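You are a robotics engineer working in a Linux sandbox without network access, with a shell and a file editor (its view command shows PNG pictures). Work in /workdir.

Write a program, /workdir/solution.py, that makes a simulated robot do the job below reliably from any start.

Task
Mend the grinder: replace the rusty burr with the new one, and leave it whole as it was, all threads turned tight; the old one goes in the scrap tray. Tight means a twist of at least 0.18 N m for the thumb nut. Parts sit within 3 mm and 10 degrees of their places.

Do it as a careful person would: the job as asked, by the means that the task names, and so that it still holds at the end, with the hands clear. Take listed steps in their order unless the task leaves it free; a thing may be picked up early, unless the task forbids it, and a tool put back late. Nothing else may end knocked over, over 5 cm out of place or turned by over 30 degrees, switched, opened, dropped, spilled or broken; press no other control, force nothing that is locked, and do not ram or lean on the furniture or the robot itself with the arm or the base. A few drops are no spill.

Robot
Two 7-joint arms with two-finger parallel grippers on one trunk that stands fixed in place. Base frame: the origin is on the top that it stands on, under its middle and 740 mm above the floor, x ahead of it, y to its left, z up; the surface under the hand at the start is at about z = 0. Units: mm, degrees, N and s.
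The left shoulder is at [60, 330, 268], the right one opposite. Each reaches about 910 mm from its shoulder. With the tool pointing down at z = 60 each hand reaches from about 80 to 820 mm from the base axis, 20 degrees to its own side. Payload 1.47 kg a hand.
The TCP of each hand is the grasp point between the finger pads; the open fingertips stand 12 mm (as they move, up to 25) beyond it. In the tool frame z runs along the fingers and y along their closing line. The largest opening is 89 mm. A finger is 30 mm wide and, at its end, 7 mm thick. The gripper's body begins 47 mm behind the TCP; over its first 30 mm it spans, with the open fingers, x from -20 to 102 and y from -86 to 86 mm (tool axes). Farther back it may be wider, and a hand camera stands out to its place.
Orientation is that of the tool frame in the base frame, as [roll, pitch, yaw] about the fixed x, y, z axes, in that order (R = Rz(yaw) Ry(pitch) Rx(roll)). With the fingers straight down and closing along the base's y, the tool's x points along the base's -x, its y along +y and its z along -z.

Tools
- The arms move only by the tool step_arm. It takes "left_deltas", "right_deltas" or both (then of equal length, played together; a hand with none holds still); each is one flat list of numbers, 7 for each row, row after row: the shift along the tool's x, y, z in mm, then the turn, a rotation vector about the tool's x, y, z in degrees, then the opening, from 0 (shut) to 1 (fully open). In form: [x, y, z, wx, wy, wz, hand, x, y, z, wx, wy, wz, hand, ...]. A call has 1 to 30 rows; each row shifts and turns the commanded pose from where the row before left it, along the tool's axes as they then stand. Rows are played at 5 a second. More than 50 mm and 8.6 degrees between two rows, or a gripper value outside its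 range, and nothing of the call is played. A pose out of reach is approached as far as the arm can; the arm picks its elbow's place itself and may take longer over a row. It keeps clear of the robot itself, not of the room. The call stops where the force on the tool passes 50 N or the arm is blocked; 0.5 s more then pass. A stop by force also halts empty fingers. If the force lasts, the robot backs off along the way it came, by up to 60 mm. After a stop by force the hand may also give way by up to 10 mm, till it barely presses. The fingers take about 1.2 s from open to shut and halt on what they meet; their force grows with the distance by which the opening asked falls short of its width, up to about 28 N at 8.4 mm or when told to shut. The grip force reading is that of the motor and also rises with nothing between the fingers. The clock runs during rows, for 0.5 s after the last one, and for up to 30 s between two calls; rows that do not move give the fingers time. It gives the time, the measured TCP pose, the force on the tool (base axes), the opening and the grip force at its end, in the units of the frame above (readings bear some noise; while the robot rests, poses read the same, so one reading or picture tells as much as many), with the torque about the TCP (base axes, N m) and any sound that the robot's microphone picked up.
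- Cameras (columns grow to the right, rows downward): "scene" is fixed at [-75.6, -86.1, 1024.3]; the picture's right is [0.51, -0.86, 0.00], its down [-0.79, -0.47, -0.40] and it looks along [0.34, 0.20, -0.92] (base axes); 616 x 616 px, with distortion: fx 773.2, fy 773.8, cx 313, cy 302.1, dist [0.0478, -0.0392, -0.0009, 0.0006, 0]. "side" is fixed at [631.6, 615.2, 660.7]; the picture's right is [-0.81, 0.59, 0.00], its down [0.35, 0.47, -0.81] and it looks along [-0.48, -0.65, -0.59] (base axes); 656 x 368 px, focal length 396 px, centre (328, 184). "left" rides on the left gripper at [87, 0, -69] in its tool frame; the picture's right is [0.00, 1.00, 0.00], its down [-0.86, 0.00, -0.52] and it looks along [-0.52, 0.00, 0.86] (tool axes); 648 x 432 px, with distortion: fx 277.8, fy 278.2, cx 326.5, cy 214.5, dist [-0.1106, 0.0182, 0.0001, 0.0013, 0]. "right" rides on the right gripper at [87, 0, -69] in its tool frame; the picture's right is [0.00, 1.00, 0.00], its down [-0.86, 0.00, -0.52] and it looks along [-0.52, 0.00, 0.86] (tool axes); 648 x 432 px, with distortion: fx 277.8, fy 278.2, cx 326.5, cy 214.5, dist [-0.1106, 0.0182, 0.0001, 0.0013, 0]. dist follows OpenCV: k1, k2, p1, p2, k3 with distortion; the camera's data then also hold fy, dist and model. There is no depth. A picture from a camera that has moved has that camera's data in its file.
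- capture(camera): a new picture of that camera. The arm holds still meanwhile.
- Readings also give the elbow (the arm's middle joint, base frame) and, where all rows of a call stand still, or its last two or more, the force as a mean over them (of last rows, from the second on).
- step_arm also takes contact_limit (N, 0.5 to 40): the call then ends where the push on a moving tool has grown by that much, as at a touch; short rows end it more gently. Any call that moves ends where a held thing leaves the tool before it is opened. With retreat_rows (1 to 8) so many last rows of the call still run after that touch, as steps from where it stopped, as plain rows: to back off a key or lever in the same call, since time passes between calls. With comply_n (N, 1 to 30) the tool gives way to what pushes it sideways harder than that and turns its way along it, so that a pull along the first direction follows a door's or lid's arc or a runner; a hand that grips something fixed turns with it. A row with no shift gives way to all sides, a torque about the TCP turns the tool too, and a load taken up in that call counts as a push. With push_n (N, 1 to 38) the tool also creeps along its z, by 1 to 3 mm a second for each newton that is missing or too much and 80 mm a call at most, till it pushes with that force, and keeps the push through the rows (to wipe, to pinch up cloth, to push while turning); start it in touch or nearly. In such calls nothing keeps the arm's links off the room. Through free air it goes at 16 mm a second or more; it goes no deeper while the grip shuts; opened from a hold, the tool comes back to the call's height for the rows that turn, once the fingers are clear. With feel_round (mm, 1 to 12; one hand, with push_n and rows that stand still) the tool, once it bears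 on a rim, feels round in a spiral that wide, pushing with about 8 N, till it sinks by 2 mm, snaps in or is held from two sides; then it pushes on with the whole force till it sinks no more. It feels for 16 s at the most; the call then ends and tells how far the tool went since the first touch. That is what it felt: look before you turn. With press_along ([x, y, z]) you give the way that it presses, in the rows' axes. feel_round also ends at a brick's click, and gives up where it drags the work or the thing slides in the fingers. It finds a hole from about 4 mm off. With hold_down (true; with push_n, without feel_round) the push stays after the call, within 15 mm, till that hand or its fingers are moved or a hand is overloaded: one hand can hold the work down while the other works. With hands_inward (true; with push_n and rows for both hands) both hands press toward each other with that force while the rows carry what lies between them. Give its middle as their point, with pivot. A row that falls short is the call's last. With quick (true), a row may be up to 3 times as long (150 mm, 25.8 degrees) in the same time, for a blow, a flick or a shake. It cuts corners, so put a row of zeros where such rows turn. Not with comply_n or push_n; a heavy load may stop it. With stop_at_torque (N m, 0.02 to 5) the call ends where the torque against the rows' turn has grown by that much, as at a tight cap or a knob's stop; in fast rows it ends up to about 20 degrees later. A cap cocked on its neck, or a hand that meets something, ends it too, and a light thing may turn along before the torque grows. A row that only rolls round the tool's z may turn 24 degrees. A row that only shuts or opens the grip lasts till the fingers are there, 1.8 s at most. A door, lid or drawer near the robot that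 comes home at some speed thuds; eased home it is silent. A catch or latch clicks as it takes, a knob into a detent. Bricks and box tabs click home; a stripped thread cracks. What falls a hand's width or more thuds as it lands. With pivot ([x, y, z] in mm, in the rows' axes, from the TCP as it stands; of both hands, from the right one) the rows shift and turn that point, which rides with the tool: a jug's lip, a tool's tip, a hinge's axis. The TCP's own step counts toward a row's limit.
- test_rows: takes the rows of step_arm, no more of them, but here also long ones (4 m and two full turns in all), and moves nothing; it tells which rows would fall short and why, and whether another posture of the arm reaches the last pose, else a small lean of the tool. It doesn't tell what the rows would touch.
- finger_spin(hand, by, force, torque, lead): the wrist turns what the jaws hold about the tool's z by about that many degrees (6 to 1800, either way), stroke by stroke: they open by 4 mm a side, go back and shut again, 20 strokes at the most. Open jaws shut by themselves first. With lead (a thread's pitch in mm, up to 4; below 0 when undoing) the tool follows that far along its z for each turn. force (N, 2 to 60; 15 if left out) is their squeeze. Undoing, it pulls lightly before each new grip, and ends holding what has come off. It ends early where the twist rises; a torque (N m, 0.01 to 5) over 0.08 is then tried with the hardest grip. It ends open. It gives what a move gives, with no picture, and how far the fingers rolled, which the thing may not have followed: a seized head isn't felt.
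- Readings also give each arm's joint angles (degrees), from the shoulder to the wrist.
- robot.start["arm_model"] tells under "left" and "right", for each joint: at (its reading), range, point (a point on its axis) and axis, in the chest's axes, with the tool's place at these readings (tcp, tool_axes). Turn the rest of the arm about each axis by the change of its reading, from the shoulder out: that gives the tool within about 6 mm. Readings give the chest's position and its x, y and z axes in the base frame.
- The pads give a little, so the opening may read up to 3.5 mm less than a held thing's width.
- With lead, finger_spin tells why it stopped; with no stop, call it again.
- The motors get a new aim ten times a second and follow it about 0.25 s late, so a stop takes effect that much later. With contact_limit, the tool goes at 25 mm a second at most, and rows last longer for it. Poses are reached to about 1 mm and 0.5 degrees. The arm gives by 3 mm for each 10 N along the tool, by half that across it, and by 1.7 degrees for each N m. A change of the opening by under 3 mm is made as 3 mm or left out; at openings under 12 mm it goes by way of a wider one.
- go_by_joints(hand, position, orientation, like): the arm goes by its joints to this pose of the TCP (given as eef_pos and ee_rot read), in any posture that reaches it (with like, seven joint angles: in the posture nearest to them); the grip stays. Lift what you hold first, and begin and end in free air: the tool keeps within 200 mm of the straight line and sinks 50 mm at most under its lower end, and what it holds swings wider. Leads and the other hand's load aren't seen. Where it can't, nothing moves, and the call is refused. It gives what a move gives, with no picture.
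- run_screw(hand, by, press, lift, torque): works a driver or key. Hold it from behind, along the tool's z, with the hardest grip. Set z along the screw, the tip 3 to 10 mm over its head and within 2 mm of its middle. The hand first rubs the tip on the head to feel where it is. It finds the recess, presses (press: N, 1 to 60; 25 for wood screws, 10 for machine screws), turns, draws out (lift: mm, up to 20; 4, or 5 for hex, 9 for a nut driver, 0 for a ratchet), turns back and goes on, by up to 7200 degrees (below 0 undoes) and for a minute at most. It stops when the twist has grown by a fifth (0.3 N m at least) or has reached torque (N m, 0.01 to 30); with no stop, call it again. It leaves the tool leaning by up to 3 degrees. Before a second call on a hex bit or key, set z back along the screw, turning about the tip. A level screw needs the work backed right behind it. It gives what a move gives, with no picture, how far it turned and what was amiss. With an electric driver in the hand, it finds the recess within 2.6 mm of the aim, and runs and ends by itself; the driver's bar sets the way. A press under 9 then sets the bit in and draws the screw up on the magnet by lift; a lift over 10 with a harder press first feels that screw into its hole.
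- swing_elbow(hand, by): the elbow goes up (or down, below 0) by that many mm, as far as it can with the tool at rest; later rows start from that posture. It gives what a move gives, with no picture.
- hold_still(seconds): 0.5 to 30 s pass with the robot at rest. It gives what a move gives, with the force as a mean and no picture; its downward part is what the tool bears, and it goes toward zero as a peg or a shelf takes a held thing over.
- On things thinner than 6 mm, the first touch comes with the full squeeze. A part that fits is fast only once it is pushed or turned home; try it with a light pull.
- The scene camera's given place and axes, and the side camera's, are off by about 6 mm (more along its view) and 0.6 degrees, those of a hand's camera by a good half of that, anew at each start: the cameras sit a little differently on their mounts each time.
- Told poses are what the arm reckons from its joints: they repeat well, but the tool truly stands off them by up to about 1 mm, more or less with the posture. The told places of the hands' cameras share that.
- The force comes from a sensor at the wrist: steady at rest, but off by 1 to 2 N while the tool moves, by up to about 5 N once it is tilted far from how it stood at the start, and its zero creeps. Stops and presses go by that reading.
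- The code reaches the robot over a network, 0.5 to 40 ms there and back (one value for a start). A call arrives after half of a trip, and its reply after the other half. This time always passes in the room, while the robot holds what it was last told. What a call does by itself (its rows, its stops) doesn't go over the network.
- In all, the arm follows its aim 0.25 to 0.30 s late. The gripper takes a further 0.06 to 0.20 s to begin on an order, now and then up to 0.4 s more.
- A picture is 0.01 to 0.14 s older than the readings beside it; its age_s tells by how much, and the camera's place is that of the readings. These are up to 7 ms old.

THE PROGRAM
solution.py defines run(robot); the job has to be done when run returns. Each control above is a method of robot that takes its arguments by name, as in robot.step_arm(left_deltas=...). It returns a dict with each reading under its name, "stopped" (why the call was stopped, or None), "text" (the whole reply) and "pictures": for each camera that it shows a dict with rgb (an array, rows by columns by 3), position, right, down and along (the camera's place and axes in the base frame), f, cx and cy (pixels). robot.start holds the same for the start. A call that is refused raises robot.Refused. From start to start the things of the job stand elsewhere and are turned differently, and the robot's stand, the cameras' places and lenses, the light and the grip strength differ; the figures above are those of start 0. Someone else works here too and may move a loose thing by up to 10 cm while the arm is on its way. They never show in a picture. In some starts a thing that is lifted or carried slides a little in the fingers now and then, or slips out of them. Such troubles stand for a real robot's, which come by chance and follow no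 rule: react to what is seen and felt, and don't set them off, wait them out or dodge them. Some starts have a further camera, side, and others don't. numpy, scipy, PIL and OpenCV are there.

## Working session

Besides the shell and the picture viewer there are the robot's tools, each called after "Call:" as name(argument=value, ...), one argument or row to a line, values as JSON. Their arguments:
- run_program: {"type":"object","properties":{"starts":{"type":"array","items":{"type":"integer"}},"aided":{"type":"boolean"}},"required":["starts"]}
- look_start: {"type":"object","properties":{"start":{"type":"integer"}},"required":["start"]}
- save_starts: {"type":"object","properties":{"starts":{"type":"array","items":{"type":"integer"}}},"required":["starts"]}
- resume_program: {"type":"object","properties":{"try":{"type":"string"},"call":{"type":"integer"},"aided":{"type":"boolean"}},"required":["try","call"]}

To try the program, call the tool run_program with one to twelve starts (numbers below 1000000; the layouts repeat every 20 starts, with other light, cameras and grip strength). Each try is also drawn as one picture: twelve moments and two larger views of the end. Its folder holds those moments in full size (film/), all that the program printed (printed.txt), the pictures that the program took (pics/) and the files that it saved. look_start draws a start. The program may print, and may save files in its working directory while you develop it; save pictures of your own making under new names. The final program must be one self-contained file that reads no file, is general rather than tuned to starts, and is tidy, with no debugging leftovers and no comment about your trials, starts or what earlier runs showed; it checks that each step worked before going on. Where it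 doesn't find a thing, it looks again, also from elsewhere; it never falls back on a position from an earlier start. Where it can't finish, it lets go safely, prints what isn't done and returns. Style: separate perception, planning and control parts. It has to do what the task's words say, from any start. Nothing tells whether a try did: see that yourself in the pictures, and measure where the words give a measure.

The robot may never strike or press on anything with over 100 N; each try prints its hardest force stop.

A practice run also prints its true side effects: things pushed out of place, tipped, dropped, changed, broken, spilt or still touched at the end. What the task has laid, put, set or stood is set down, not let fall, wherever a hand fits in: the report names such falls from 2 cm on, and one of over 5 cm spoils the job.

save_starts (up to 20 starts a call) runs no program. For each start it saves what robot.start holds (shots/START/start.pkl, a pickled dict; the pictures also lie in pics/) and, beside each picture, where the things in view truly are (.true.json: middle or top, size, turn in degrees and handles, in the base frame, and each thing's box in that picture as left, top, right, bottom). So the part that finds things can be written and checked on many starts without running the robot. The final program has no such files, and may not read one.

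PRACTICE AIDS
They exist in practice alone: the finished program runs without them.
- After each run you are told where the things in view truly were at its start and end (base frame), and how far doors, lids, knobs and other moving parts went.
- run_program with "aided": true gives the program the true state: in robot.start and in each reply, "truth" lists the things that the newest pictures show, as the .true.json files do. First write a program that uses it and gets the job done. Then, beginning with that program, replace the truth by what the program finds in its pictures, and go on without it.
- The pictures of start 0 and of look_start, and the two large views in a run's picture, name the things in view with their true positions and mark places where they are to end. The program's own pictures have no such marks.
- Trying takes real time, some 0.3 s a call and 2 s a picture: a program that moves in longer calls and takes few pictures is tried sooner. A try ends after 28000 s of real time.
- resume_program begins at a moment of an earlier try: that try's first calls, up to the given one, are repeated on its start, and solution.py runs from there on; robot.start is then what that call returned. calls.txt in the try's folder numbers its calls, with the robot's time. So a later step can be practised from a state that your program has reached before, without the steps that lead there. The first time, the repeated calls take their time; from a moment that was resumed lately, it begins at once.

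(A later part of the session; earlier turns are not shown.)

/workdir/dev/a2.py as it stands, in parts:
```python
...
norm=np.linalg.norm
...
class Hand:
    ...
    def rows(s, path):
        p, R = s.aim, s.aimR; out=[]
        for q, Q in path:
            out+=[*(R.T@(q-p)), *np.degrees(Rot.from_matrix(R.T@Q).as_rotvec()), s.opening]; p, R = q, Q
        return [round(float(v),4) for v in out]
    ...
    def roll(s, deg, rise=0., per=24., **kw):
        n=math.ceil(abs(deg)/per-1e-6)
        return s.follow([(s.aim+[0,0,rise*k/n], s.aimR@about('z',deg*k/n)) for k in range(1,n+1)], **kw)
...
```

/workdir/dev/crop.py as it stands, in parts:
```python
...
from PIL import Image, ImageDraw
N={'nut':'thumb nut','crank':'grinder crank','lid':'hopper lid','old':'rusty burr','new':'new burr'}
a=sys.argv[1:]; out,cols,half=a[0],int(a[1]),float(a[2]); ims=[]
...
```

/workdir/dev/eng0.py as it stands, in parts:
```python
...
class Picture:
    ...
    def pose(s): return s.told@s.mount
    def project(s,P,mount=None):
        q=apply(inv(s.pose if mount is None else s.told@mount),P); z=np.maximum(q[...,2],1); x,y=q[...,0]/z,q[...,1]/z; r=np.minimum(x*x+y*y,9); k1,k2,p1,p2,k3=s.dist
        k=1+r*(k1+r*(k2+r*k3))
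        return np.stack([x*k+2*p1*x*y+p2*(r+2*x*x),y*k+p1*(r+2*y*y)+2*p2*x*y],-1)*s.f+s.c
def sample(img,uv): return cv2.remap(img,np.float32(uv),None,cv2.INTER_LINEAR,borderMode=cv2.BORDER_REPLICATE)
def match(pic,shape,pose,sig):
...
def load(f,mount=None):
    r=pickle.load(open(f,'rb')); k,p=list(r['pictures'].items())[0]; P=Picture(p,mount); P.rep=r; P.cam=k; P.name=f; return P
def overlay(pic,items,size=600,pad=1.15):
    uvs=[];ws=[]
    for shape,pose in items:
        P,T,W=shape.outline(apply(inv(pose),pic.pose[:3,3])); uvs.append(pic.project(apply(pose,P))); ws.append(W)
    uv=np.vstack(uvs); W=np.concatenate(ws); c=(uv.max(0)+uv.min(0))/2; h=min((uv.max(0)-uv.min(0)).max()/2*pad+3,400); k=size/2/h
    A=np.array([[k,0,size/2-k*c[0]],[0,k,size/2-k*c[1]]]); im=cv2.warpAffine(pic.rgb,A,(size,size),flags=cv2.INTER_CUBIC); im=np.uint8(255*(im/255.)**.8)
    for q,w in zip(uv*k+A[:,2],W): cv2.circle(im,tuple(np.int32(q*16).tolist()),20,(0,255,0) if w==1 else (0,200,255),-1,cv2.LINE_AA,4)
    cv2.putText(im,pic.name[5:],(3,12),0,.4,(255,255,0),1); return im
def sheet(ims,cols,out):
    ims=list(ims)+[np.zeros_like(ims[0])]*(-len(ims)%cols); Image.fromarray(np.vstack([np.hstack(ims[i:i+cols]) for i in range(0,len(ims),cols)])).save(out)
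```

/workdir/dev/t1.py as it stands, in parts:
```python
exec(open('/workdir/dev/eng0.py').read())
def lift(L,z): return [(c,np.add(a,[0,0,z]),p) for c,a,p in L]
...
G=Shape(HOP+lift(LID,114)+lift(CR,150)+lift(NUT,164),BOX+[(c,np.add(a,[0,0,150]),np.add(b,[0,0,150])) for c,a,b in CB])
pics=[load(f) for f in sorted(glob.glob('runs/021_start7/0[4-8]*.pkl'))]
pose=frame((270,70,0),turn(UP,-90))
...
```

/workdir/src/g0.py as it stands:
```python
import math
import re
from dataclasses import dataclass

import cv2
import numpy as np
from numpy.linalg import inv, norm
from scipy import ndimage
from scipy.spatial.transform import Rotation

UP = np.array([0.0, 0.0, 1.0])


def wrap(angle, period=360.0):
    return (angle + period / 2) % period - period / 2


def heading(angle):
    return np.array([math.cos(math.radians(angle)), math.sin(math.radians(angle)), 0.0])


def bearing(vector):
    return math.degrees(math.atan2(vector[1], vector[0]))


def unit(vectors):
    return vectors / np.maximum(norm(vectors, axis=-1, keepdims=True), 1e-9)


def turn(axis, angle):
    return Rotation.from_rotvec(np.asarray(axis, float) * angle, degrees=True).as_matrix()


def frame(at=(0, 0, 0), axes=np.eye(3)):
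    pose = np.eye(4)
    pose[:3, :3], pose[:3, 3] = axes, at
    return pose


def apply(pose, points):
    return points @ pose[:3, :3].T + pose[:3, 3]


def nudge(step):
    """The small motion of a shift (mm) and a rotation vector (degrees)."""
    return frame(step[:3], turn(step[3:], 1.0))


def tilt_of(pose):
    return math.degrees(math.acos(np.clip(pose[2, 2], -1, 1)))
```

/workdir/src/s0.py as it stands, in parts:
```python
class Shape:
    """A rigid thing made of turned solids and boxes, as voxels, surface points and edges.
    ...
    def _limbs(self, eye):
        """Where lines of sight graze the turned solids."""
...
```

View /workdir/tmp/a.png

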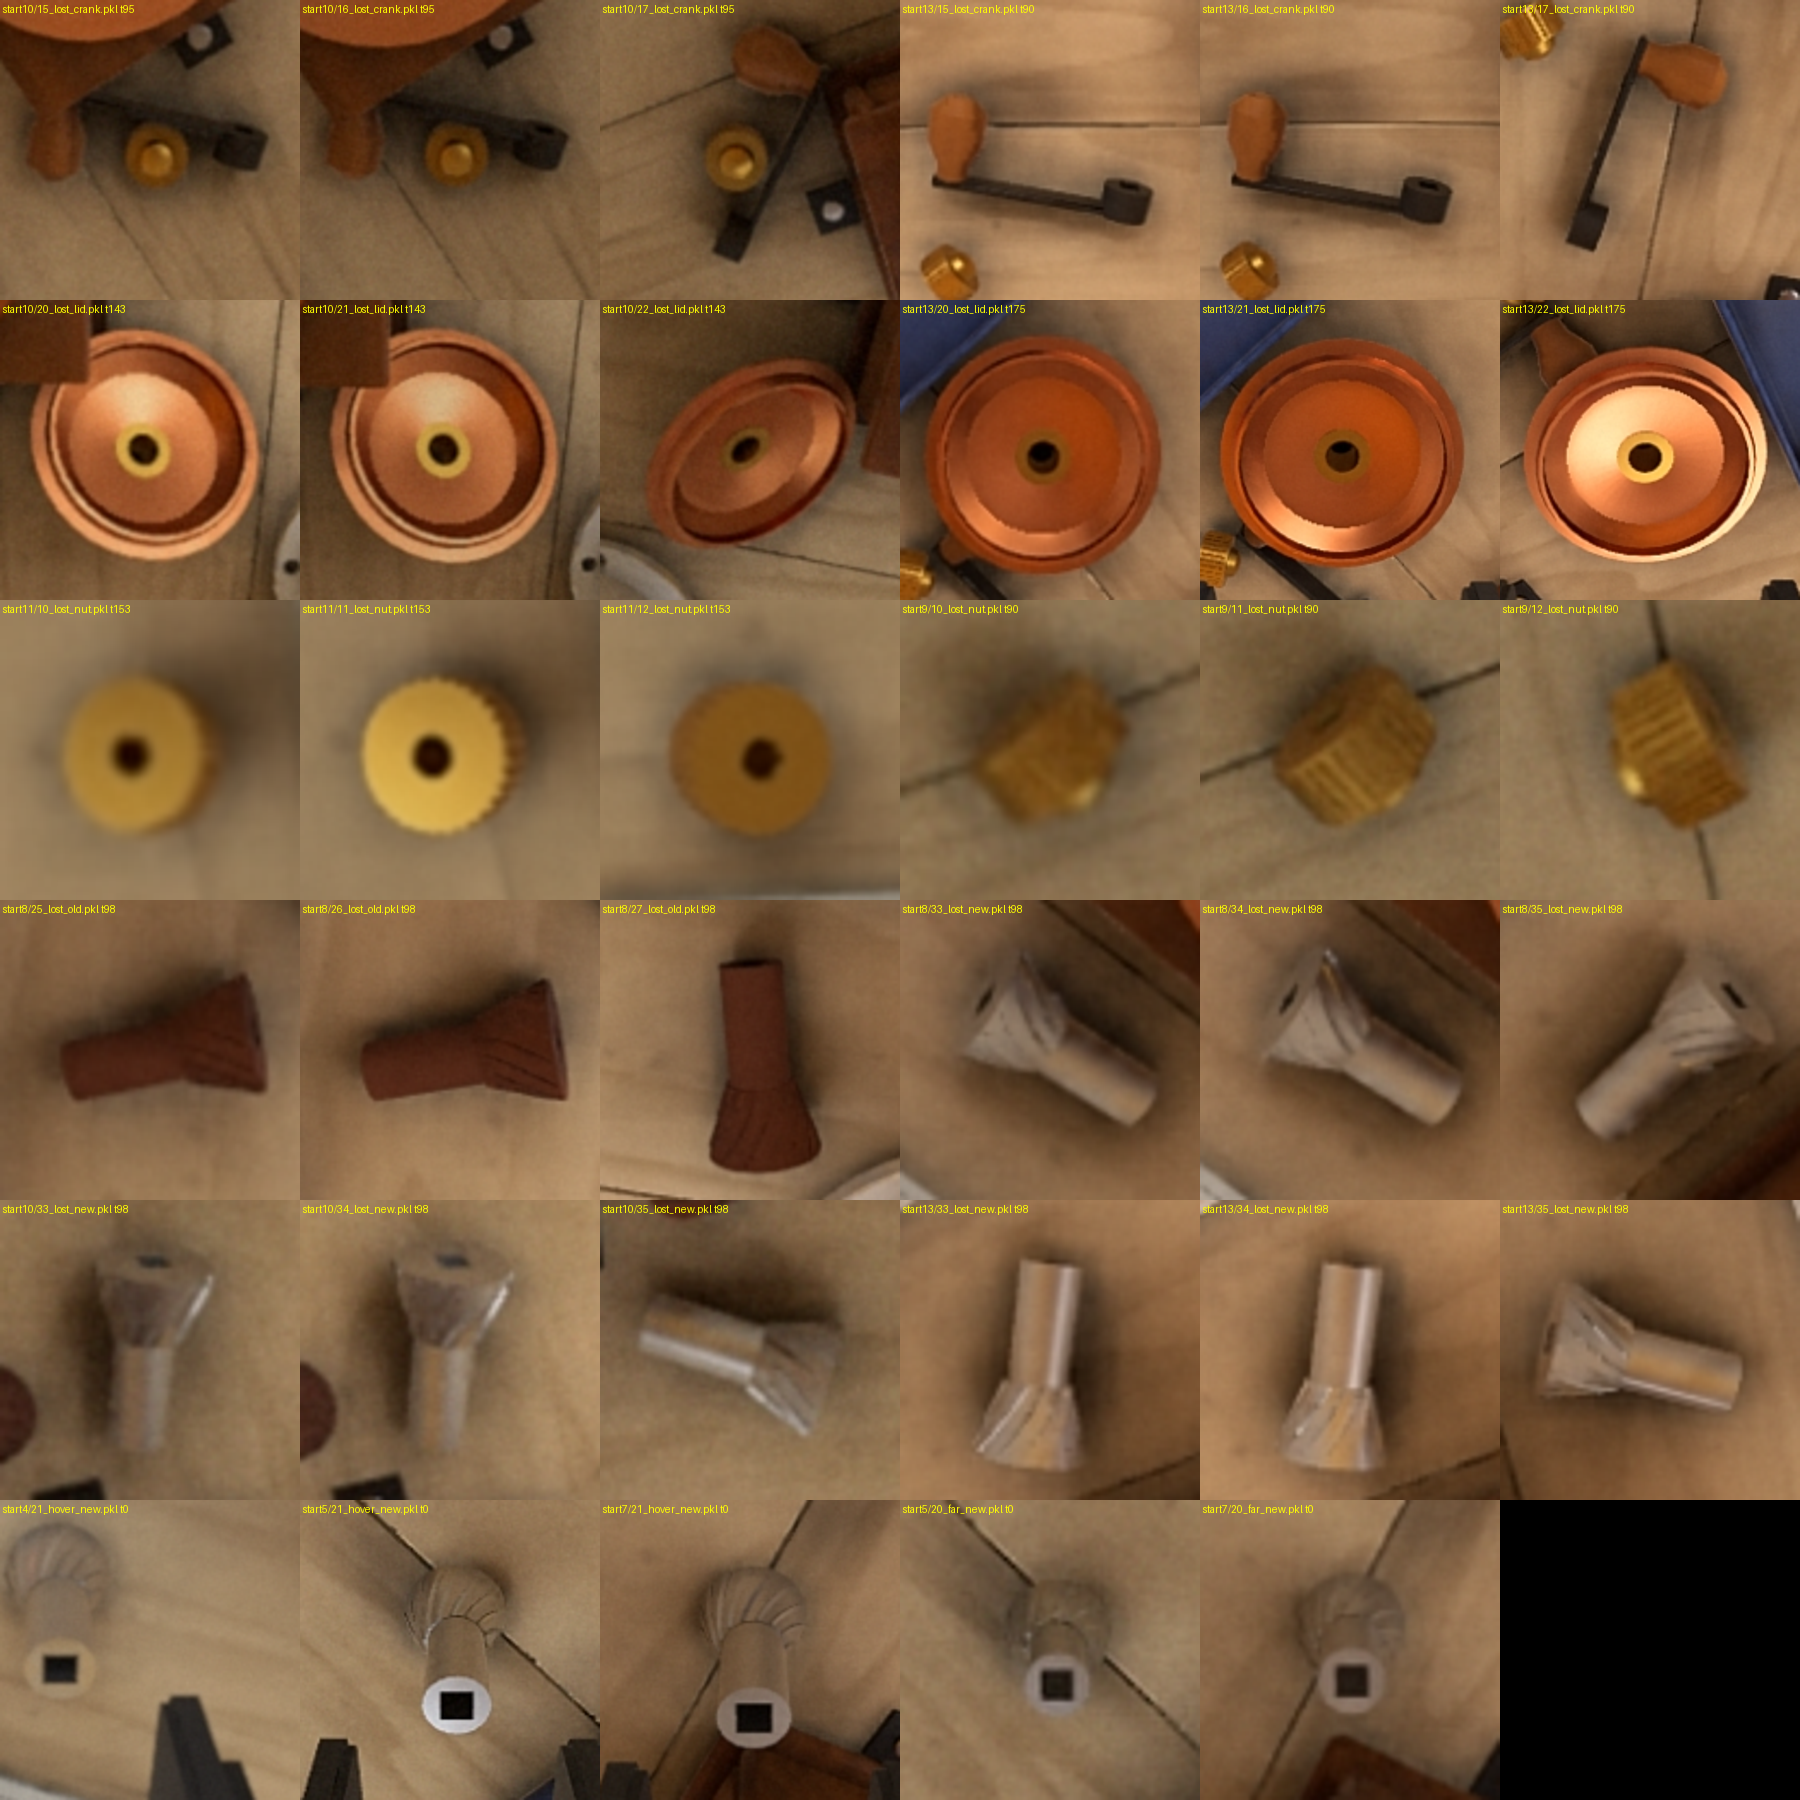

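```bash
cd /workdir; cat > dev/t2.py <<'E'
exec(open('/workdir/dev/eng0.py').read())
import os,json
def lift(L,z): return [(c,np.add(a,[0,0,z]),p) for c,a,p in L]
def liftb(B,z): return [(c,np.add(a,[0,0,z]),np.add(b,[0,0,z])) for c,a,b in B]
V=dict(nr=13.5,nh=14,dr=7.5,d1r=6,d1z=17.5, lipr=45,lipi=43,rz0=4,rz1=6,rr=50,cr=36,cz=16,bz=22,br=12.5,hole=6.5,ur=34,uz=14,ubz=19,ubr=12.5,
 hr=11,hh=14,bw=6,bh=4,bx=86,kx=80,k0=6,k1r=12.5,k1z=26,k2r=11,k2z=35,k3r=6,sq=4.75,
 b0=16.5,b1z=2,b2r=10,b2z=23,sr=8.8,bsq=4.6, tp=58,tz=86,tz0=78,bp=58,bpz=8,hi=46,ho=49,hz=118,hc=104,hb=27,thr=19,thz=90,hic=106,lugy=78,lugw=9)
if os.path.exists('tmp/V.json'): V.update(json.load(open('tmp/V.json')))
def build(V,vox):
    g=type('o',(),V)
    disc=lambda r,z,c=9:(c,(0,0,z),[(0,-.3),(r,-.3),(r,.1),(0,.1)])
    sq=lambda r,z:(9,(-r,-r,z-.2),(r,r,z+.2))
    NUT=[(1,(0,0,0),[(0,0),(g.nr,0),(g.nr,g.nh),(g.dr,g.nh),(g.d1r,g.d1z),(0,20)])]
    LID=[(2,(0,0,0),[(0,g.ubz),(g.ubr,g.ubz),(g.ur,g.uz),(g.lipi,g.rz0),(g.lipi,0),(g.lipr,0),(g.lipr,g.rz0),(g.rr,g.rz0),(g.rr,g.rz1),(g.cr,g.cz),(g.br,g.bz),(g.br,36),(g.hole,36),(g.hole,35),(0,35)])]
    CR=[(3,(0,0,0),[(0,0),(g.hr,0),(g.hr,g.hh),(0,g.hh)]),(4,(g.kx,0,0),[(0,g.bh),(g.k0,g.bh),(g.k1r,g.k1z),(g.k2r,g.k2z),(g.k3r,40),(0,40)])]
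    CB=[(3,(5,-g.bw,0),(g.bx,g.bw,g.bh)),sq(g.sq,g.hh)]
    BU=[(1,(0,0,0),[(0,0),(g.b0,0),(g.b0,g.b1z),(g.b2r,g.b2z),(g.sr,g.b2z),(g.sr,56),(0,56)])]
    HOP=[(2,(0,0,0),[(0,g.tz),(g.hb,g.tz),(g.ho,g.hc),(g.ho,g.hz),(g.hi,g.hz),(g.hi,g.hic),(g.thr,g.thz),(0,g.thz)])]
    BOX=[(5,(-g.tp,-g.tp,g.tz0),(g.tp,g.tp,g.tz)),(5,(-50,-50,8),(50,50,78)),(5,(-g.bp,-g.bp,0),(g.bp,g.bp,g.bpz)),(3,(-g.lugy,-g.lugw,0),(g.lugy,g.lugw,3))]
    S=lambda a,b=():Shape(a,b,vox)
    out=dict(whole=S(HOP+lift(LID,114)+lift(CR,150)+lift(NUT,164),BOX+liftb(CB,150)),lidon=S(HOP+lift(LID,114),BOX),open=S(HOP,BOX),nut=S(NUT),lid=S(LID),crank=S(CR,CB),burr=S(BU,[sq(g.bsq,56)]))
    return out
N={'nut':'thumb nut','crank':'grinder crank','lid':'hopper lid','old':'rusty burr','new':'new burr'}
MID={'nut':(0,0,10),'crank':(41,0,20),'lid':(0,0,18),'old':(0,0,28),'new':(0,0,28)}
def true_pose(t,k): R=turn(UP,t['yaw']); return frame(np.array(t['centre'])-R@MID[k],R)
obs=[];runs=[]
for d in ['runs/014_start0','runs/017_start1','runs/017_start3','runs/021_start4','runs/021_start5','runs/021_start7']:
    ri=len(runs); runs.append(np.eye(4)); fs=sorted(glob.glob(d+'/*.pkl'))
    G=frame((*load([f for f in fs if 'cal' in f][0]).rep['all']['thumb nut']['centre'][:2],0),turn(UP,-90))
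    for f in fs:
        tag=os.path.basename(f)[3:-4]; k=tag.split('_')[-1]
        if tag in('cal','survey'): obs.append([ri,load(f),'whole',G,None])
        elif tag in('see_lid','fitted_lid'): obs.append([ri,load(f),'lidon',G,None])
        elif tag in('see_old','fitted_new'): obs.append([ri,load(f),'open',G,None])
        elif tag.split('_')[0] in('set','hover'):
            p=load(f); t=p.rep['all'][N[k]]
            if t['tilt']==0: obs.append([ri,p,{'old':'burr','new':'burr'}.get(k,k),true_pose(t,k),np.array([.5,.5,.01,.01,.01,.5])])
keys=list(V); v0=np.array([V[k] for k in keys],float); v=v0.copy(); nV=len(v); mt=np.zeros((len(runs),6)); ot=np.zeros((len(obs),6))
def allpts(sh,eye): return np.vstack([sh.edges[:,0],sh._limbs(eye)[0]])
for sig in (5,4,3,2,2,1.5,1.5,1,1,1):
    S=build(dict(zip(keys,v)),True); dS=[build(dict(zip(keys,v+1e-5*e)),False) for e in np.eye(nV)]
    n=nV+6*len(runs)+6*len(obs); rows=[]
    for oi,(ri,p,name,pose0,sl) in enumerate(obs):
        p.mount=nudge(mt[ri]); pose=pose0@nudge(ot[oi]); m=match(p,S[name],pose,sig)
        if m is None: continue
        P,uv,nn,w=m[:4]; eye=apply(inv(pose),p.pose[:3,3]); A=allpts(S[name],eye); idx=np.array([np.abs(A-q).sum(1).argmin() for q in P])
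        res=lambda P,pose,mount:((p.project(apply(pose,P),mount)-uv)*nn).sum(1)
        r0=res(P,pose,p.mount); J=np.zeros((len(P),n))
        for j in range(nV):
            B=allpts(dS[j][name],eye)
            if len(B)==len(A) and np.abs(B-A).max()<1e-3: J[:,j]=(res(B[idx],pose,p.mount)-r0)/1e-5
        for j,e in enumerate(np.eye(6)):
            J[:,nV+6*ri+j]=(res(P,pose,nudge(mt[ri]+.01*e))-r0)/.01; J[:,nV+6*len(runs)+6*oi+j]=(res(P,pose0@nudge(ot[oi]+.01*e),p.mount)-r0)/.01
        rows.append((r0,J,w))
    r0,J,w0=[np.concatenate(x) for x in zip(*rows)]
    pr=np.r_[[.1 if k in('nr','rr','b0') else 2 for k in keys],np.tile([3,3,4,.4,.4,.4],len(runs)),np.concatenate([o[4] if o[4] is not None else [.4,.4,.4,.1,.1,.1] for o in obs])]
    tot=np.r_[v-v0,mt.ravel(),ot.ravel()]; d=np.zeros(n)
    for _ in range(3):
        w=w0/(1+((r0+J@d)/(sig/2))**2)/(sig*2)**2; d=-np.linalg.solve(J.T@(w[:,None]*J)+np.diag(pr**-2.),J.T@(w*r0)+tot/pr**2)
    v+=d[:nV]; mt+=d[nV:nV+6*len(runs)].reshape(-1,6); ot+=d[nV+6*len(runs):].reshape(-1,6)
    print(sig,np.sum(w0*np.exp(-r0**2/2))/w0.sum(),flush=True)
V=dict(zip(keys,v.round(2).tolist())); print(V); print(mt.round(2)); json.dump(V,open('tmp/V.json','w'))
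S=build(V,True); sel=[o for o in obs if o[0]==5]; sel=sel[3:5]+sel[6:]
sheet([overlay(o[1],[(S[o[2]],o[3]@nudge(ot[obs.index(o)]))],450) for o in sel],4,'tmp/a.png')
E
rm -f tmp/V.json; time python dev/t2.py
```

```text
5 0.32850313794150615
4 0.5373865579247815
3 0.6365747485762513
2 0.7204967073003229
2 0.7608450401443806
1.5 0.772089059751993
1.5 0.7892290140598601
1 0.8021981071673088
1 0.8082359821139691
1 0.8020130446732406
{'nr': 13.48, 'nh': 13.1, 'dr': 8.21, 'd1r': 7.0, 'd1z': 17.51, 'lipr': 48.32, 'lipi': 42.58, 'rz0': 7.31, 'rz1': 8.18, 'rr': 50.25, 'cr': 35.34, 'cz': 16.96, 'bz': 20.84, 'br': 12.21, 'hole': 5.75, 'ur': 34.0, 'uz': 14.0, 'ubz': 19.0, 'ubr': 12.5, 'hr': 11.01, 'hh': 14.18, 'bw': 6.58, 'bh': 2.86, 'bx': 86.52, 'kx': 78.77, 'k0': 5.5, 'k1r': 11.98, 'k1z': 23.47, 'k2r': 12.18, 'k2z': 33.45, 'k3r': 5.61, 'sq': 3.96, 'b0': 16.54, 'b1z': 0.73, 'b2r': 9.9, 'b2z': 22.59, 'sr': 8.75, 'bsq': 3.99, 'tp': 58.87, 'tz': 83.63, 'tz0': 70.23, 'bp': 60.38, 'bpz': 7.52, 'hi': 46.74, 'ho': 46.78, 'hz': 116.69, 'hc': 101.45, 'hb': 27.0, 'thr': 21.02, 'thz': 89.21, 'hic': 101.77, 'lugy': 82.47, 'lugw': 11.39}
[[ 4.45  0.52 -2.21  0.08  0.36 -0.18]
 [-1.87  0.34  5.51  0.02  0.33 -0.16]
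 [ 1.27  0.54  0.53  0.13 -0.04  0.13]
 [-1.14  1.49 -0.62  0.19 -0.11  0.11]
 [-1.09 -0.34 -2.06 -0.11 -0.08  0.02]
 [-1.49 -3.64  9.94 -0.26  0.25  0.07]]
real	1m24.705s
user	1m29.675s
sys	0m2.707s
```

View /workdir/tmp/a.png

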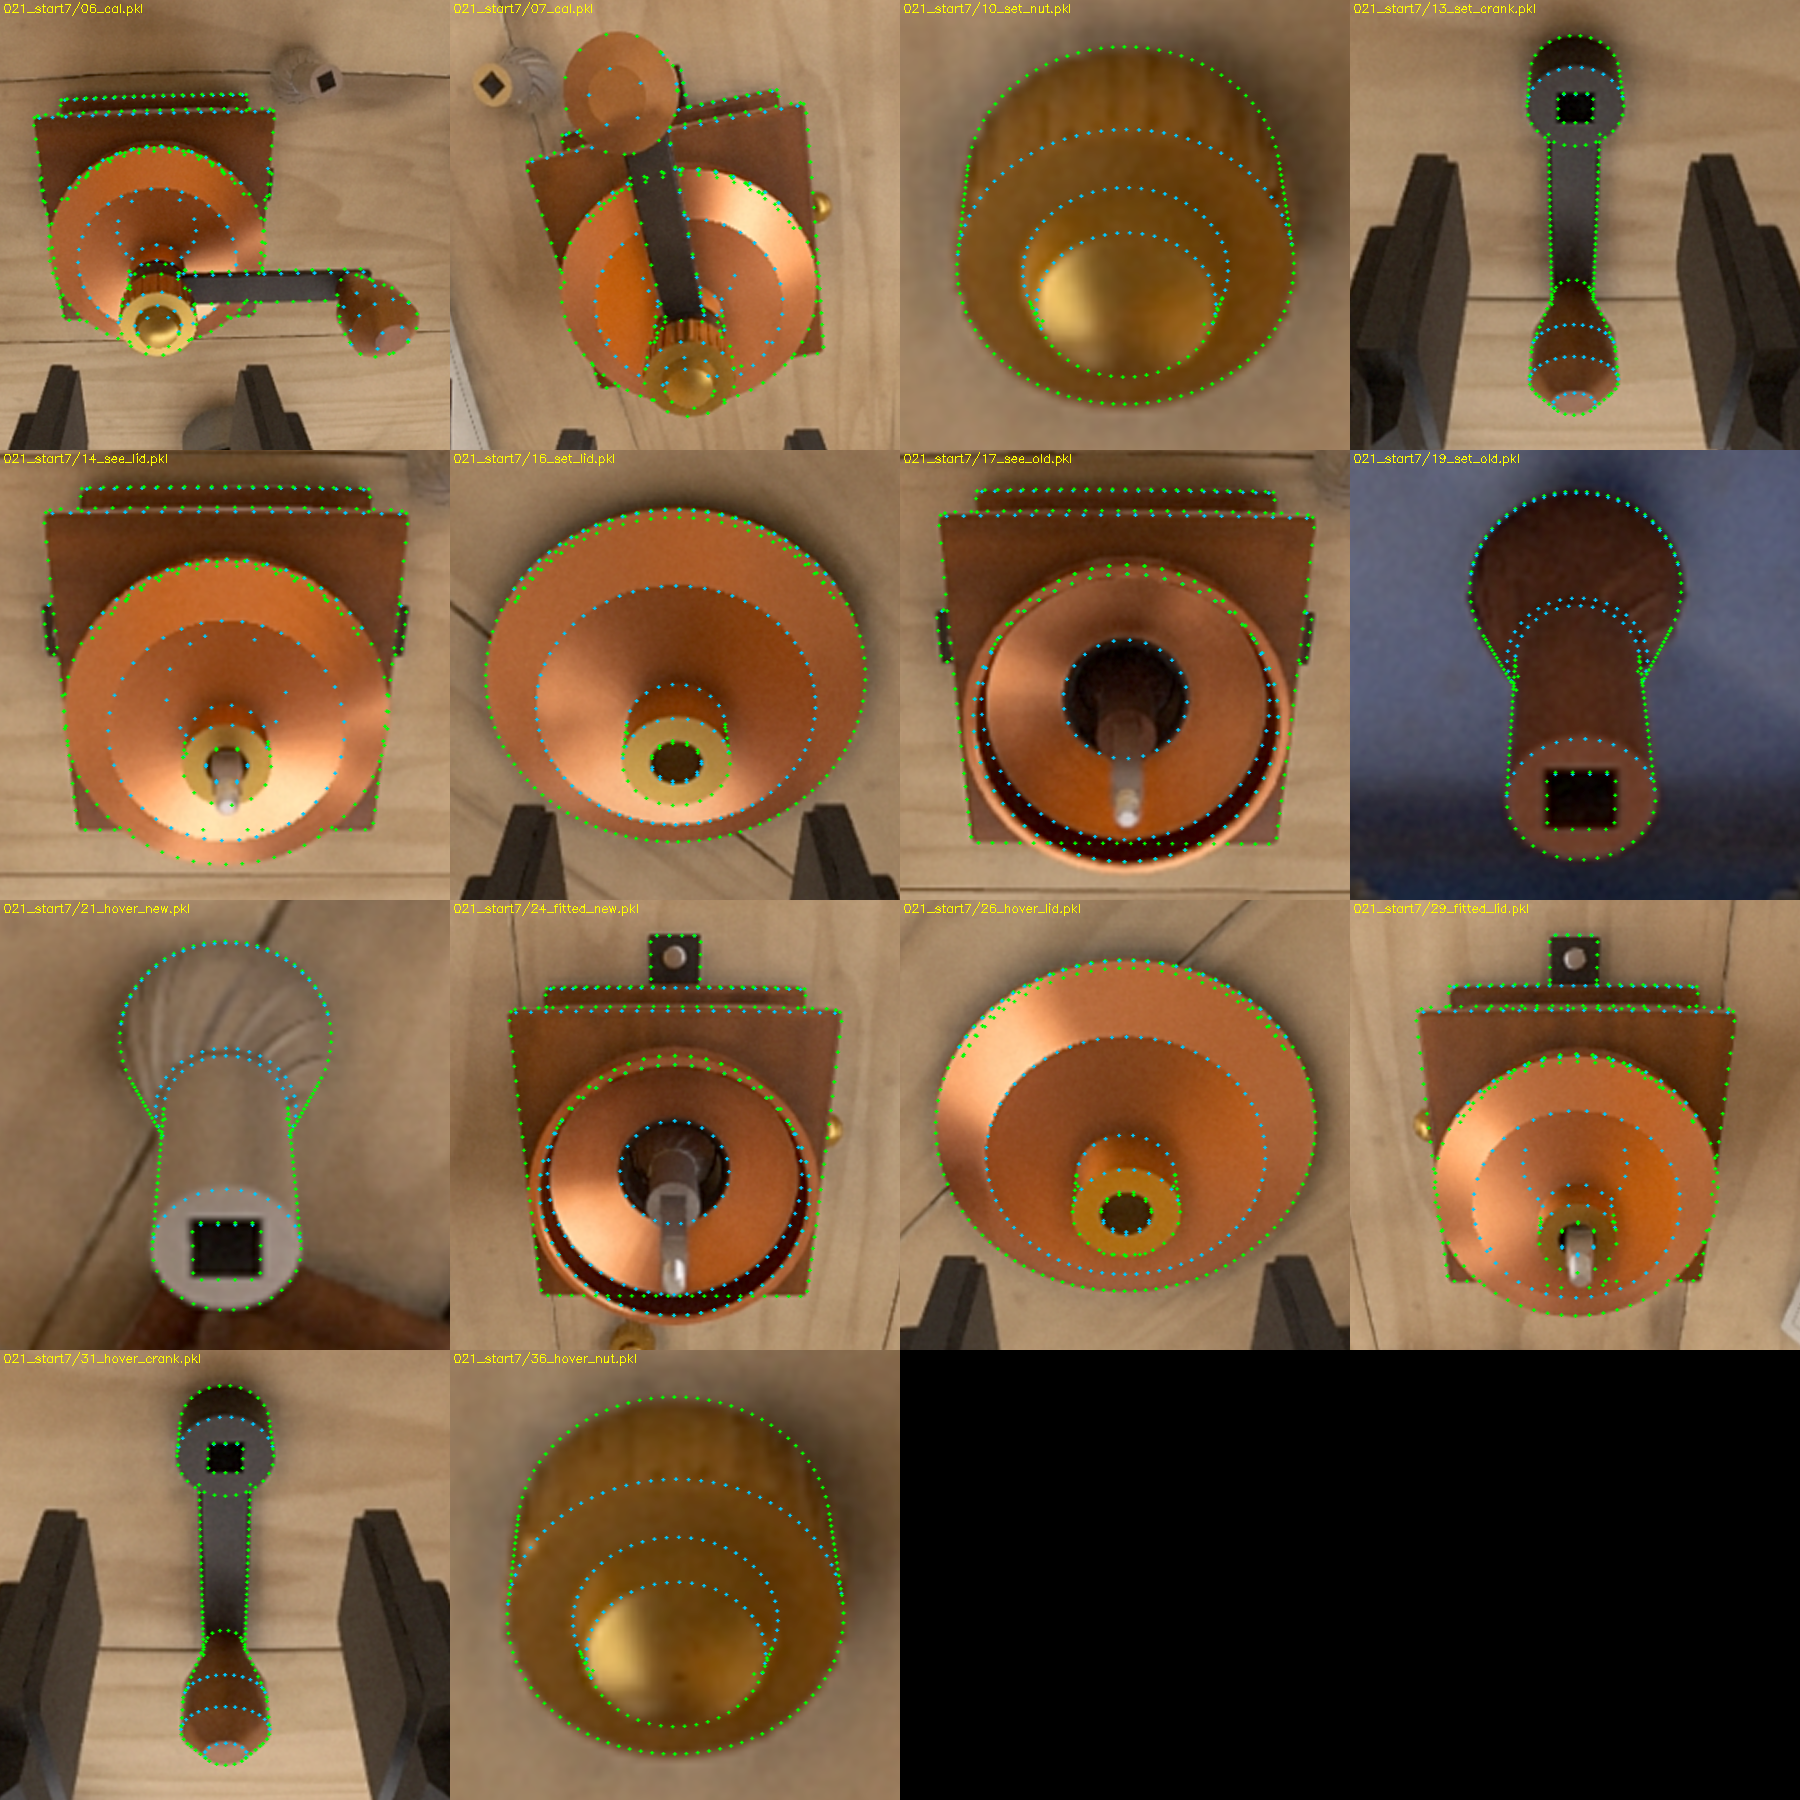

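```bash
cd /workdir; python - <<'E'
import json
V=json.load(open('tmp/V.json')); V.update(lipr=44.5,lipi=42,rz0=6.5,rz1=8,uz=12,ubz=16.5,ho=49.5,hi=46.7,hz=119,hc=104,tz0=76,b1z=1,rr=50,nr=13.5,b0=16.5); json.dump(V,open('tmp/V.json','w'))
s=open('dev/t2.py').read()
s=s.replace("for sig in (5,4,3,2,2,1.5,1.5,1,1,1):","for sig in (3,2,1.5,1,1,1,1):").replace("in('nr','rr','b0')","in('nr','rr','b0','lipr','lipi','rz0','tz0')")
s=s.replace("V=dict(zip(keys,v.round(2)","pickle.dump([(o[1].name,o[2],o[3]@nudge(t),nudge(mt[o[0]])) for o,t in zip(obs,ot)],open('tmp/obs.pkl','wb'))\nV=dict(zip(keys,v.round(2)").replace("sel=sel[3:5]+sel[6:]","sel=[sel[i] for i in (2,3,8,10,13,14)]").replace("450) for o in sel],4","500) for o in sel],3")
s=s.replace("np.tile([3,3,4,.4,.4,.4]","np.tile([3,3,6,.3,.3,.3]")
s=s.replace("mt=np.zeros((len(runs),6))","mt=np.array([[4.45,.52,-2.21,.08,.36,-.18],[-1.87,.34,5.51,.02,.33,-.16],[1.27,.54,.53,.13,-.04,.13],[-1.14,1.49,-.62,.19,-.11,.11],[-1.09,-.34,-2.06,-.11,-.08,.02],[-1.49,-3.64,9.94,-.26,.25,.07]])")
open('dev/t2.py','w').write(s)
E
time python dev/t2.py
```

```text
3 0.6633991005293676
2 0.7518278423662429
1.5 0.7813410717570491
1 0.8011120651496721
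1 0.813860877021149
1 0.8178504822966127
1 0.820554113434077
{'nr': 13.51, 'nh': 12.84, 'dr': 8.15, 'd1r': 7.0, 'd1z': 17.34, 'lipr': 44.5, 'lipi': 42.0, 'rz0': 6.51, 'rz1': 7.78, 'rr': 50.3, 'cr': 35.38, 'cz': 16.61, 'bz': 20.3, 'br': 12.2, 'hole': 5.81, 'ur': 34.0, 'uz': 12.0, 'ubz': 16.5, 'ubr': 12.5, 'hr': 11.04, 'hh': 14.02, 'bw': 6.62, 'bh': 2.38, 'bx': 86.74, 'kx': 78.82, 'k0': 5.39, 'k1r': 11.42, 'k1z': 20.69, 'k2r': 12.19, 'k2z': 33.17, 'k3r': 5.34, 'sq': 3.95, 'b0': 16.56, 'b1z': 0.43, 'b2r': 9.9, 'b2z': 22.44, 'sr': 8.74, 'bsq': 3.98, 'tp': 58.74, 'tz': 83.56, 'tz0': 76.01, 'bp': 60.63, 'bpz': 6.46, 'hi': 45.74, 'ho': 50.35, 'hz': 119.6, 'hc': 108.7, 'hb': 27.0, 'thr': 21.09, 'thz': 89.02, 'hic': 103.49, 'lugy': 82.67, 'lugw': 11.48}
[[ 4.610e+00  7.600e-01 -2.180e+00  1.800e-01  3.100e-01 -1.100e-01]
 [-1.960e+00  4.200e-01  5.660e+00  9.000e-02  3.600e-01 -1.500e-01]
 [ 9.900e-01  4.900e-01  7.800e-01  1.800e-01  4.000e-02  8.000e-02]
 [-1.160e+00  1.560e+00 -6.700e-01  2.800e-01 -1.000e-01  1.300e-01]
 [-1.120e+00 -9.000e-02 -1.930e+00 -1.000e-02 -6.000e-02  1.000e-02]
 [-1.450e+00 -3.460e+00  1.006e+01 -1.700e-01  2.300e-01  1.000e-01]]
real	1m6.762s
user	1m9.818s
sys	0m2.260s
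```

View /workdir/tmp/a.png

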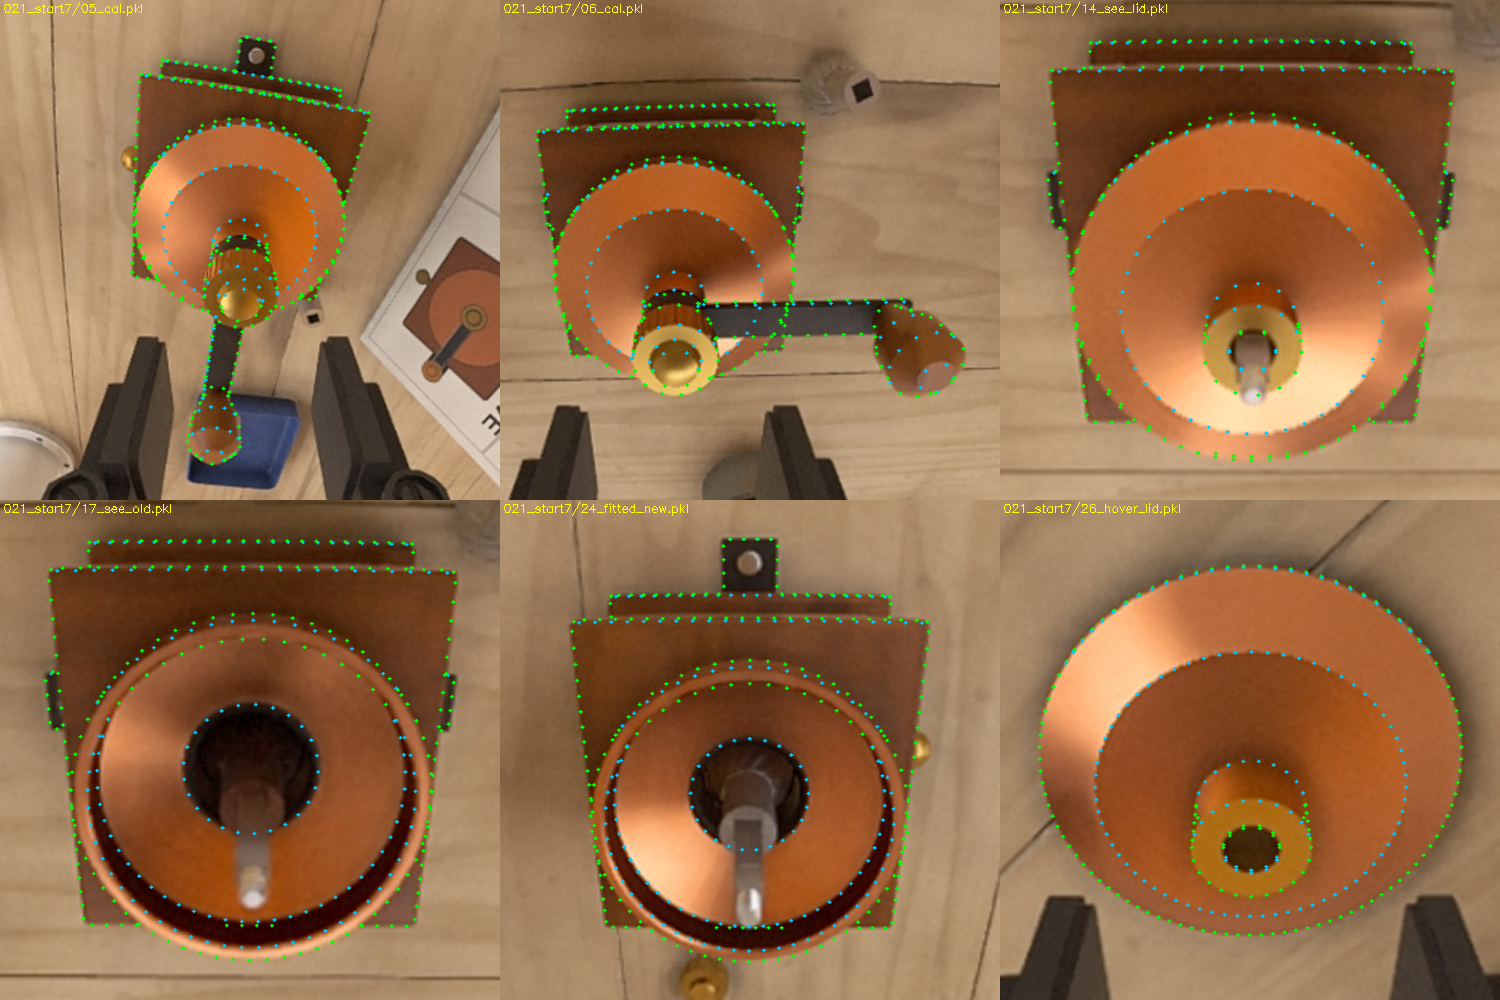

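```bash
cd /workdir; cat > src/s1.py <<'E'
class Shape:
    """A rigid thing made of turned solids and boxes, as voxels, surface points and edges.

    lathes: (colour, centre, profile); the profile's (radius, height) points go round it anticlockwise.
    boxes: (colour, lowest corner, highest corner).
    """

    def __init__(self, lathes=(), boxes=()):
        self.lathes = [(c, np.array(at, float), np.array(p, float)) for c, at, p in lathes]
        self.boxes = [(c, np.array(lo, float), np.array(hi, float)) for c, lo, hi in boxes]
        spans = [(lo, hi) for _, lo, hi in self.boxes]
        for _, at, profile in self.lathes:
            r, z = profile[:, 0].max(), profile[:, 1]
            spans.append((at + [-r, -r, z.min()], at + [r, r, z.max()]))
        low, high = np.min(spans, (0, 1)), np.max(spans, (0, 1))
        self.middle, self.size = (low + high) / 2, norm(high - low)
        self.spacing = self.size / 45
        self._fill(np.floor(low) - 2, np.ceil(high) + 2)
        self._trace()

    def with_part(self, part, height):
        rise = height * UP
        return Shape(self.lathes + [(c, at + rise, p) for c, at, p in part.lathes],
                     self.boxes + [(c, lo + rise, hi + rise) for c, lo, hi in part.boxes])

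    def _fill(self, low, high):
        x, y, z = np.ix_(*[np.arange(a, b) + 0.5 for a, b in zip(low, high)])
        labels = np.zeros((x.size, y.size, z.size), np.uint8)
        for colour, at, profile in self.lathes:
            section = np.zeros((4 * z.size, 4 * (x.size + y.size)), np.uint8)
            cv2.fillPoly(section, [np.int32(4 * (profile + [0, at[2] - low[2]]))], 1)
            labels[section[np.int32(4 * (z - low[2])), np.int32(4 * np.hypot(x - at[0], y - at[1]))] > 0] = colour
        for colour, lo, hi in self.boxes:
            labels[(x > lo[0]) & (x < hi[0]) & (y > lo[1]) & (y < hi[1]) & (z > lo[2]) & (z < hi[2])] = colour
        self.corner, self.core = low, ndimage.binary_erosion(labels > 0)
        cells = np.random.default_rng(0).permutation(np.argwhere((labels > 0) & ~self.core))
        self.skin, self.colours = cells + low + 0.5, labels[tuple(cells.T)]
        density = ndimage.gaussian_filter(np.float32(labels > 0), 1.0)
        self.normals = unit(np.stack([density[tuple((cells - step).T)] - density[tuple((cells + step).T)]
                                      for step in np.eye(3, dtype=int)], 1))

    def _trace(self):
        """Rows of a point on a sharp edge, the edge's direction and the normals of its two faces."""
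        rows = []
        for _, at, profile in self.lathes:
            sides = unit(np.diff(profile, axis=0))
            for (r, z), before, after in zip(profile[1:], sides, sides[1:]):
                for angle in np.linspace(0, 360, int(6.3 * r / self.spacing), endpoint=False):
                    out = heading(angle)
                    rows.append([at + r * out + z * UP, heading(angle + 90),
                                 before[1] * out - before[0] * UP, after[1] * out - after[0] * UP])
        for _, lo, hi in self.boxes:
            for k in range(3):
                along, a, b = np.roll(np.eye(3), -k, axis=0)
                count = int((hi - lo)[k] / self.spacing)
                for p, q in ((a, b), (a, -b), (-a, b), (-a, -b)):
                    for s in (np.arange(count) + 0.5) / max(count, 1) * 2 - 1:
                        rows.append([(lo + hi) / 2 + (hi - lo) / 2 * (p + q + s * along), along, p, q])
        self.edges = np.array(rows)

    def _limbs(self, eye):
        """Where lines of sight graze the turned solids."""
        points, tangents = [], []
        for _, at, profile in self.lathes:
            off = eye - at
            for (r0, z0), (r1, z1) in zip(profile, profile[1:]):
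                cosine = (r0 + (r1 - r0) * (off[2] - z0) / (z1 - z0)) / (norm(off[:2]) + 1e-6) if z1 > z0 else 2
                count = round(math.hypot(r1 - r0, z1 - z0) / self.spacing)
                for sign in (1, -1) if abs(cosine) < 1 else ():
                    out = heading(bearing(off) + sign * math.degrees(math.acos(cosine)))
                    side = (r1 - r0) * out + (z1 - z0) * UP
                    points += [at + r0 * out + z0 * UP + side * (k + 0.5) / count for k in range(count)]
                    tangents += [unit(side)] * count
        return np.reshape(points, (-1, 3)), np.reshape(tangents, (-1, 3))

    def hides(self, points, eye):
        """Whether the shape lies between each point and the eye, all in its own frame."""
        steps = np.arange(1.5, self.size, 1.5)[:, None, None]
        cells = np.int32(points - self.corner + steps * unit(eye - points))
        return self.core.flat[np.ravel_multi_index(cells.T, self.core.shape, mode='clip')].any(1)

    def outline(self, eye):
        """Points, directions and weights of the edges seen from the eye; silhouettes weigh most."""
        facing = (np.einsum('nkd,nd->nk', self.edges[:, 2:], eye - self.edges[:, 0]) > 0).sum(1)
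        limbs, along = self._limbs(eye)
        points = np.vstack([self.edges[facing > 0, 0], limbs])
        tangents = np.vstack([self.edges[facing > 0, 1], along])
        weights = np.r_[np.where(facing[facing > 0] == 1, 1.0, 0.4), np.ones(len(limbs))]
        seen = ~self.hides(points, eye)
        return points[seen], tangents[seen], weights[seen]

    def face(self, eye):
        """Surface points that are seen from the eye, with their colours."""
        front = np.flatnonzero((self.normals[:1500] * unit(eye - self.skin[:1500])).sum(1) > 0.45)[:200]
        seen = front[~self.hides(self.skin[front], eye)]
        return self.skin[seen], self.colours[seen]
E
cat > src/m1.py <<'E'
BRASS, COPPER, IRON, WALNUT, BEECH, RUST, STEEL, HOLE, BLUE, TABLE = range(1, 11)


def disc(colour, radius, height):
    return colour, (0, 0, height), [(0, -0.6), (radius, -0.6), (radius, 0.6), (0, 0.6)]


def square_hole(height):
    return HOLE, (-4, -4, height - 0.6), (4, 4, height + 0.6)


def burr_shape(colour):
    profile = [(0, 0), (16.5, 0), (9.9, 22.4), (8.75, 22.4), (8.75, 56), (0, 56)]
    return Shape([(colour, (0, 0, 0), profile)], [square_hole(0), square_hole(56)])


NUT_SHAPE = Shape([(BRASS, (0, 0, 0), [(0, 0), (13.5, 0), (13.5, 13), (8.1, 13), (7, 17.3), (0, 20)]), disc(HOLE, 3, 0)])
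CRANK_SHAPE = Shape(
    [(IRON, (0, 0, 0), [(0, 0), (11, 0), (11, 14), (0, 14)]),
     (BEECH, (79, 0, 0), [(0, 3), (5.5, 3), (11.5, 21), (12.3, 33), (5.5, 40), (0, 40)])],
    [(IRON, (5, -6.5, 0), (86.5, 6.5, 3)), square_hole(14)])
LID_SHAPE = Shape(
    [(COPPER, (0, 0, 0), [(0, 16.5), (12.5, 16.5), (34, 12), (42, 6.5), (42, 0), (44.5, 0), (44.5, 6.3), (50.2, 6.3),
                          (50.2, 7.7), (35.4, 16.6), (12.2, 20.3), (12.2, 36), (0, 36)]),
     (BRASS, (0, 0, 0), [(0, 34), (12.2, 34), (12.2, 36), (0, 36)]), disc(HOLE, 5.8, 17), disc(HOLE, 5.8, 36)])
BODY = Shape(
    [(COPPER, (0, 0, 0), [(21, 84), (27, 84), (46, 104), (49.7, 120), (46.3, 120), (44, 104), (21, 89), (21, 84)]),
     (BRASS, (0, -68, 30), [(0, -7), (7, -3), (7, 3), (0, 7)]),
     (STEEL, (0, 0, 0), [(0, 84), (3.5, 84), (3.5, 174), (0, 174)])],
    [(WALNUT, (-60.5, -60.5, 0), (60.5, 60.5, 6.5)), (WALNUT, (-52, -52, 6.5), (52, 52, 76)),
     (WALNUT, (-58.7, -58.7, 76), (58.7, 58.7, 83.6)), (IRON, (60, -11.5, 0), (82.7, 11.5, 3)),
     (IRON, (-82.7, -11.5, 0), (-60, 11.5, 3))])
TRAY_SHAPE = Shape(boxes=[(BLUE, (-66, -51, 0), (66, 51, 4)),
                          (BLUE, (-70, -55, 0), (-65, 55, 28)), (BLUE, (65, -55, 0), (70, 55, 28)),
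                          (BLUE, (-70, -55, 0), (70, -50, 28)), (BLUE, (-70, 50, 0), (70, 55, 28))])
E
cat > dev/t3.py <<'E'
exec(open('/workdir/dev/eng0.py').read()); exec(open('src/s1.py').read()); exec(open('src/m1.py').read())
import json,time
OLD,NEW=burr_shape(RUST),burr_shape(STEEL); WH=BODY.with_part(LID_SHAPE,114).with_part(CRANK_SHAPE,150).with_part(NUT_SHAPE,164)
names='- BRASS COPPER IRON WALNUT BEECH RUST STEEL HOLE BLUE TABLE'.split()
def feat(rgb): L=np.log(rgb.astype(np.float32)+8); return np.stack([L[...,0]-L[...,1],L[...,1]-L[...,2],L[...,1]],-1)
D={}; T={}
def tab(p):
    F=feat(cv2.GaussianBlur(p.rgb,(0,0),.8)); f=F[::3,::3].reshape(-1,3); m=np.array([.25,.33,4.85])
    for w in (1.6,1,.7): m=np.median(f[(np.abs(f-m)<w*np.array([.1,.14,.5])).all(1)],0)
    return F-m,m
def add(p,sh,pose,F,tag=''):
    eye=apply(inv(pose),p.pose[:3,3]); P,C=sh.face(eye); uv=p.project(apply(pose,P)); s=sample(F,uv[None])[0]
    for c in set(C): D.setdefault(names[c]+tag,[]).append(s[C==c])
for f,name,pose,mount in pickle.load(open('tmp/obs.pkl','rb')):
    p=load(f,mount); F,m=tab(p); T.setdefault(f.split('/')[1],[]).append(m)
    sh=dict(whole=WH,nut=NUT_SHAPE,lid=LID_SHAPE,crank=CRANK_SHAPE,burr=OLD if 'old' in f else NEW).get(name)
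    if sh: add(p,sh,pose,F)
    if 'set_old' in f: t=p.rep['all']['scrap tray']; add(p,TRAY_SHAPE,frame((*t['top'][:2],0),turn(UP,t['yaw'])),F)
    if 'hover' in f or 'survey' in f:
        P=np.array([(x,y,0) for x in range(120,400,14) for y in range(380,500,14)],float) if 'survey' in f else apply(pose,np.array([heading(a)*r for a in range(30,330,10) for r in (55,65)]))
        D.setdefault('TABLE',[]).append(sample(F,p.project(P)[None])[0])
for k,v in T.items(): print(k,np.mean(v,0).round(2),np.std(v,0).round(3))
for s in range(20):
    st=pickle.load(open(f'shots/{s}/start.pkl','rb')); p=Picture(st['pictures']['scene']); F,m=tab(p); print(s,m.round(2),[tab(Picture(st['pictures'][c]))[1].round(2) for c in('left','right')])
    tr={t['name']:t for t in json.load(open(f'shots/{s}/pics/000_scene.true.json'))['things']}
    t=tr['scrap tray']; add(p,TRAY_SHAPE,frame((*t['top'][:2],0),turn(UP,t['yaw'])),F,'_s')
for k,v in sorted(D.items()): v=np.vstack(v); print(k,len(v),*[np.percentile(v[:,i],[5,25,50,75,95]).round(2) for i in range(3)])
E
time python dev/t3.py
```

```text
014_start0 [0.17 0.31 4.68] [0.01  0.013 0.037]
017_start1 [0.18 0.3  4.97] [0.011 0.018 0.072]
017_start3 [0.18 0.31 4.82] [0.01  0.008 0.053]
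021_start4 [0.17 0.27 5.01] [0.005 0.007 0.039]
021_start5 [0.19 0.29 4.89] [0.006 0.012 0.05 ]
021_start7 [0.24 0.32 4.84] [0.01  0.009 0.072]
0 [0.19 0.3  4.93] [array([0.19, 0.31, 4.84], dtype=float32), array([0.17, 0.31, 4.74], dtype=float32)]
1 [0.15 0.3  5.15] [array([0.18, 0.35, 5.04], dtype=float32), array([0.17, 0.29, 4.96], dtype=float32)]
2 [0.23 0.37 4.95] [array([0.21, 0.33, 4.65], dtype=float32), array([0.19, 0.32, 4.97], dtype=float32)]Traceback (most recent call last):
  File "/workdir/dev/t3.py", line 26, in <module>
    t=tr['scrap tray']; add(p,TRAY_SHAPE,frame((*t['top'][:2],0),turn(UP,t['yaw'])),F,'_s')
                                                 ~^^^^^^^
KeyError: 'top'

real	0m3.162s
user	0m2.804s
sys	0m0.272s
```

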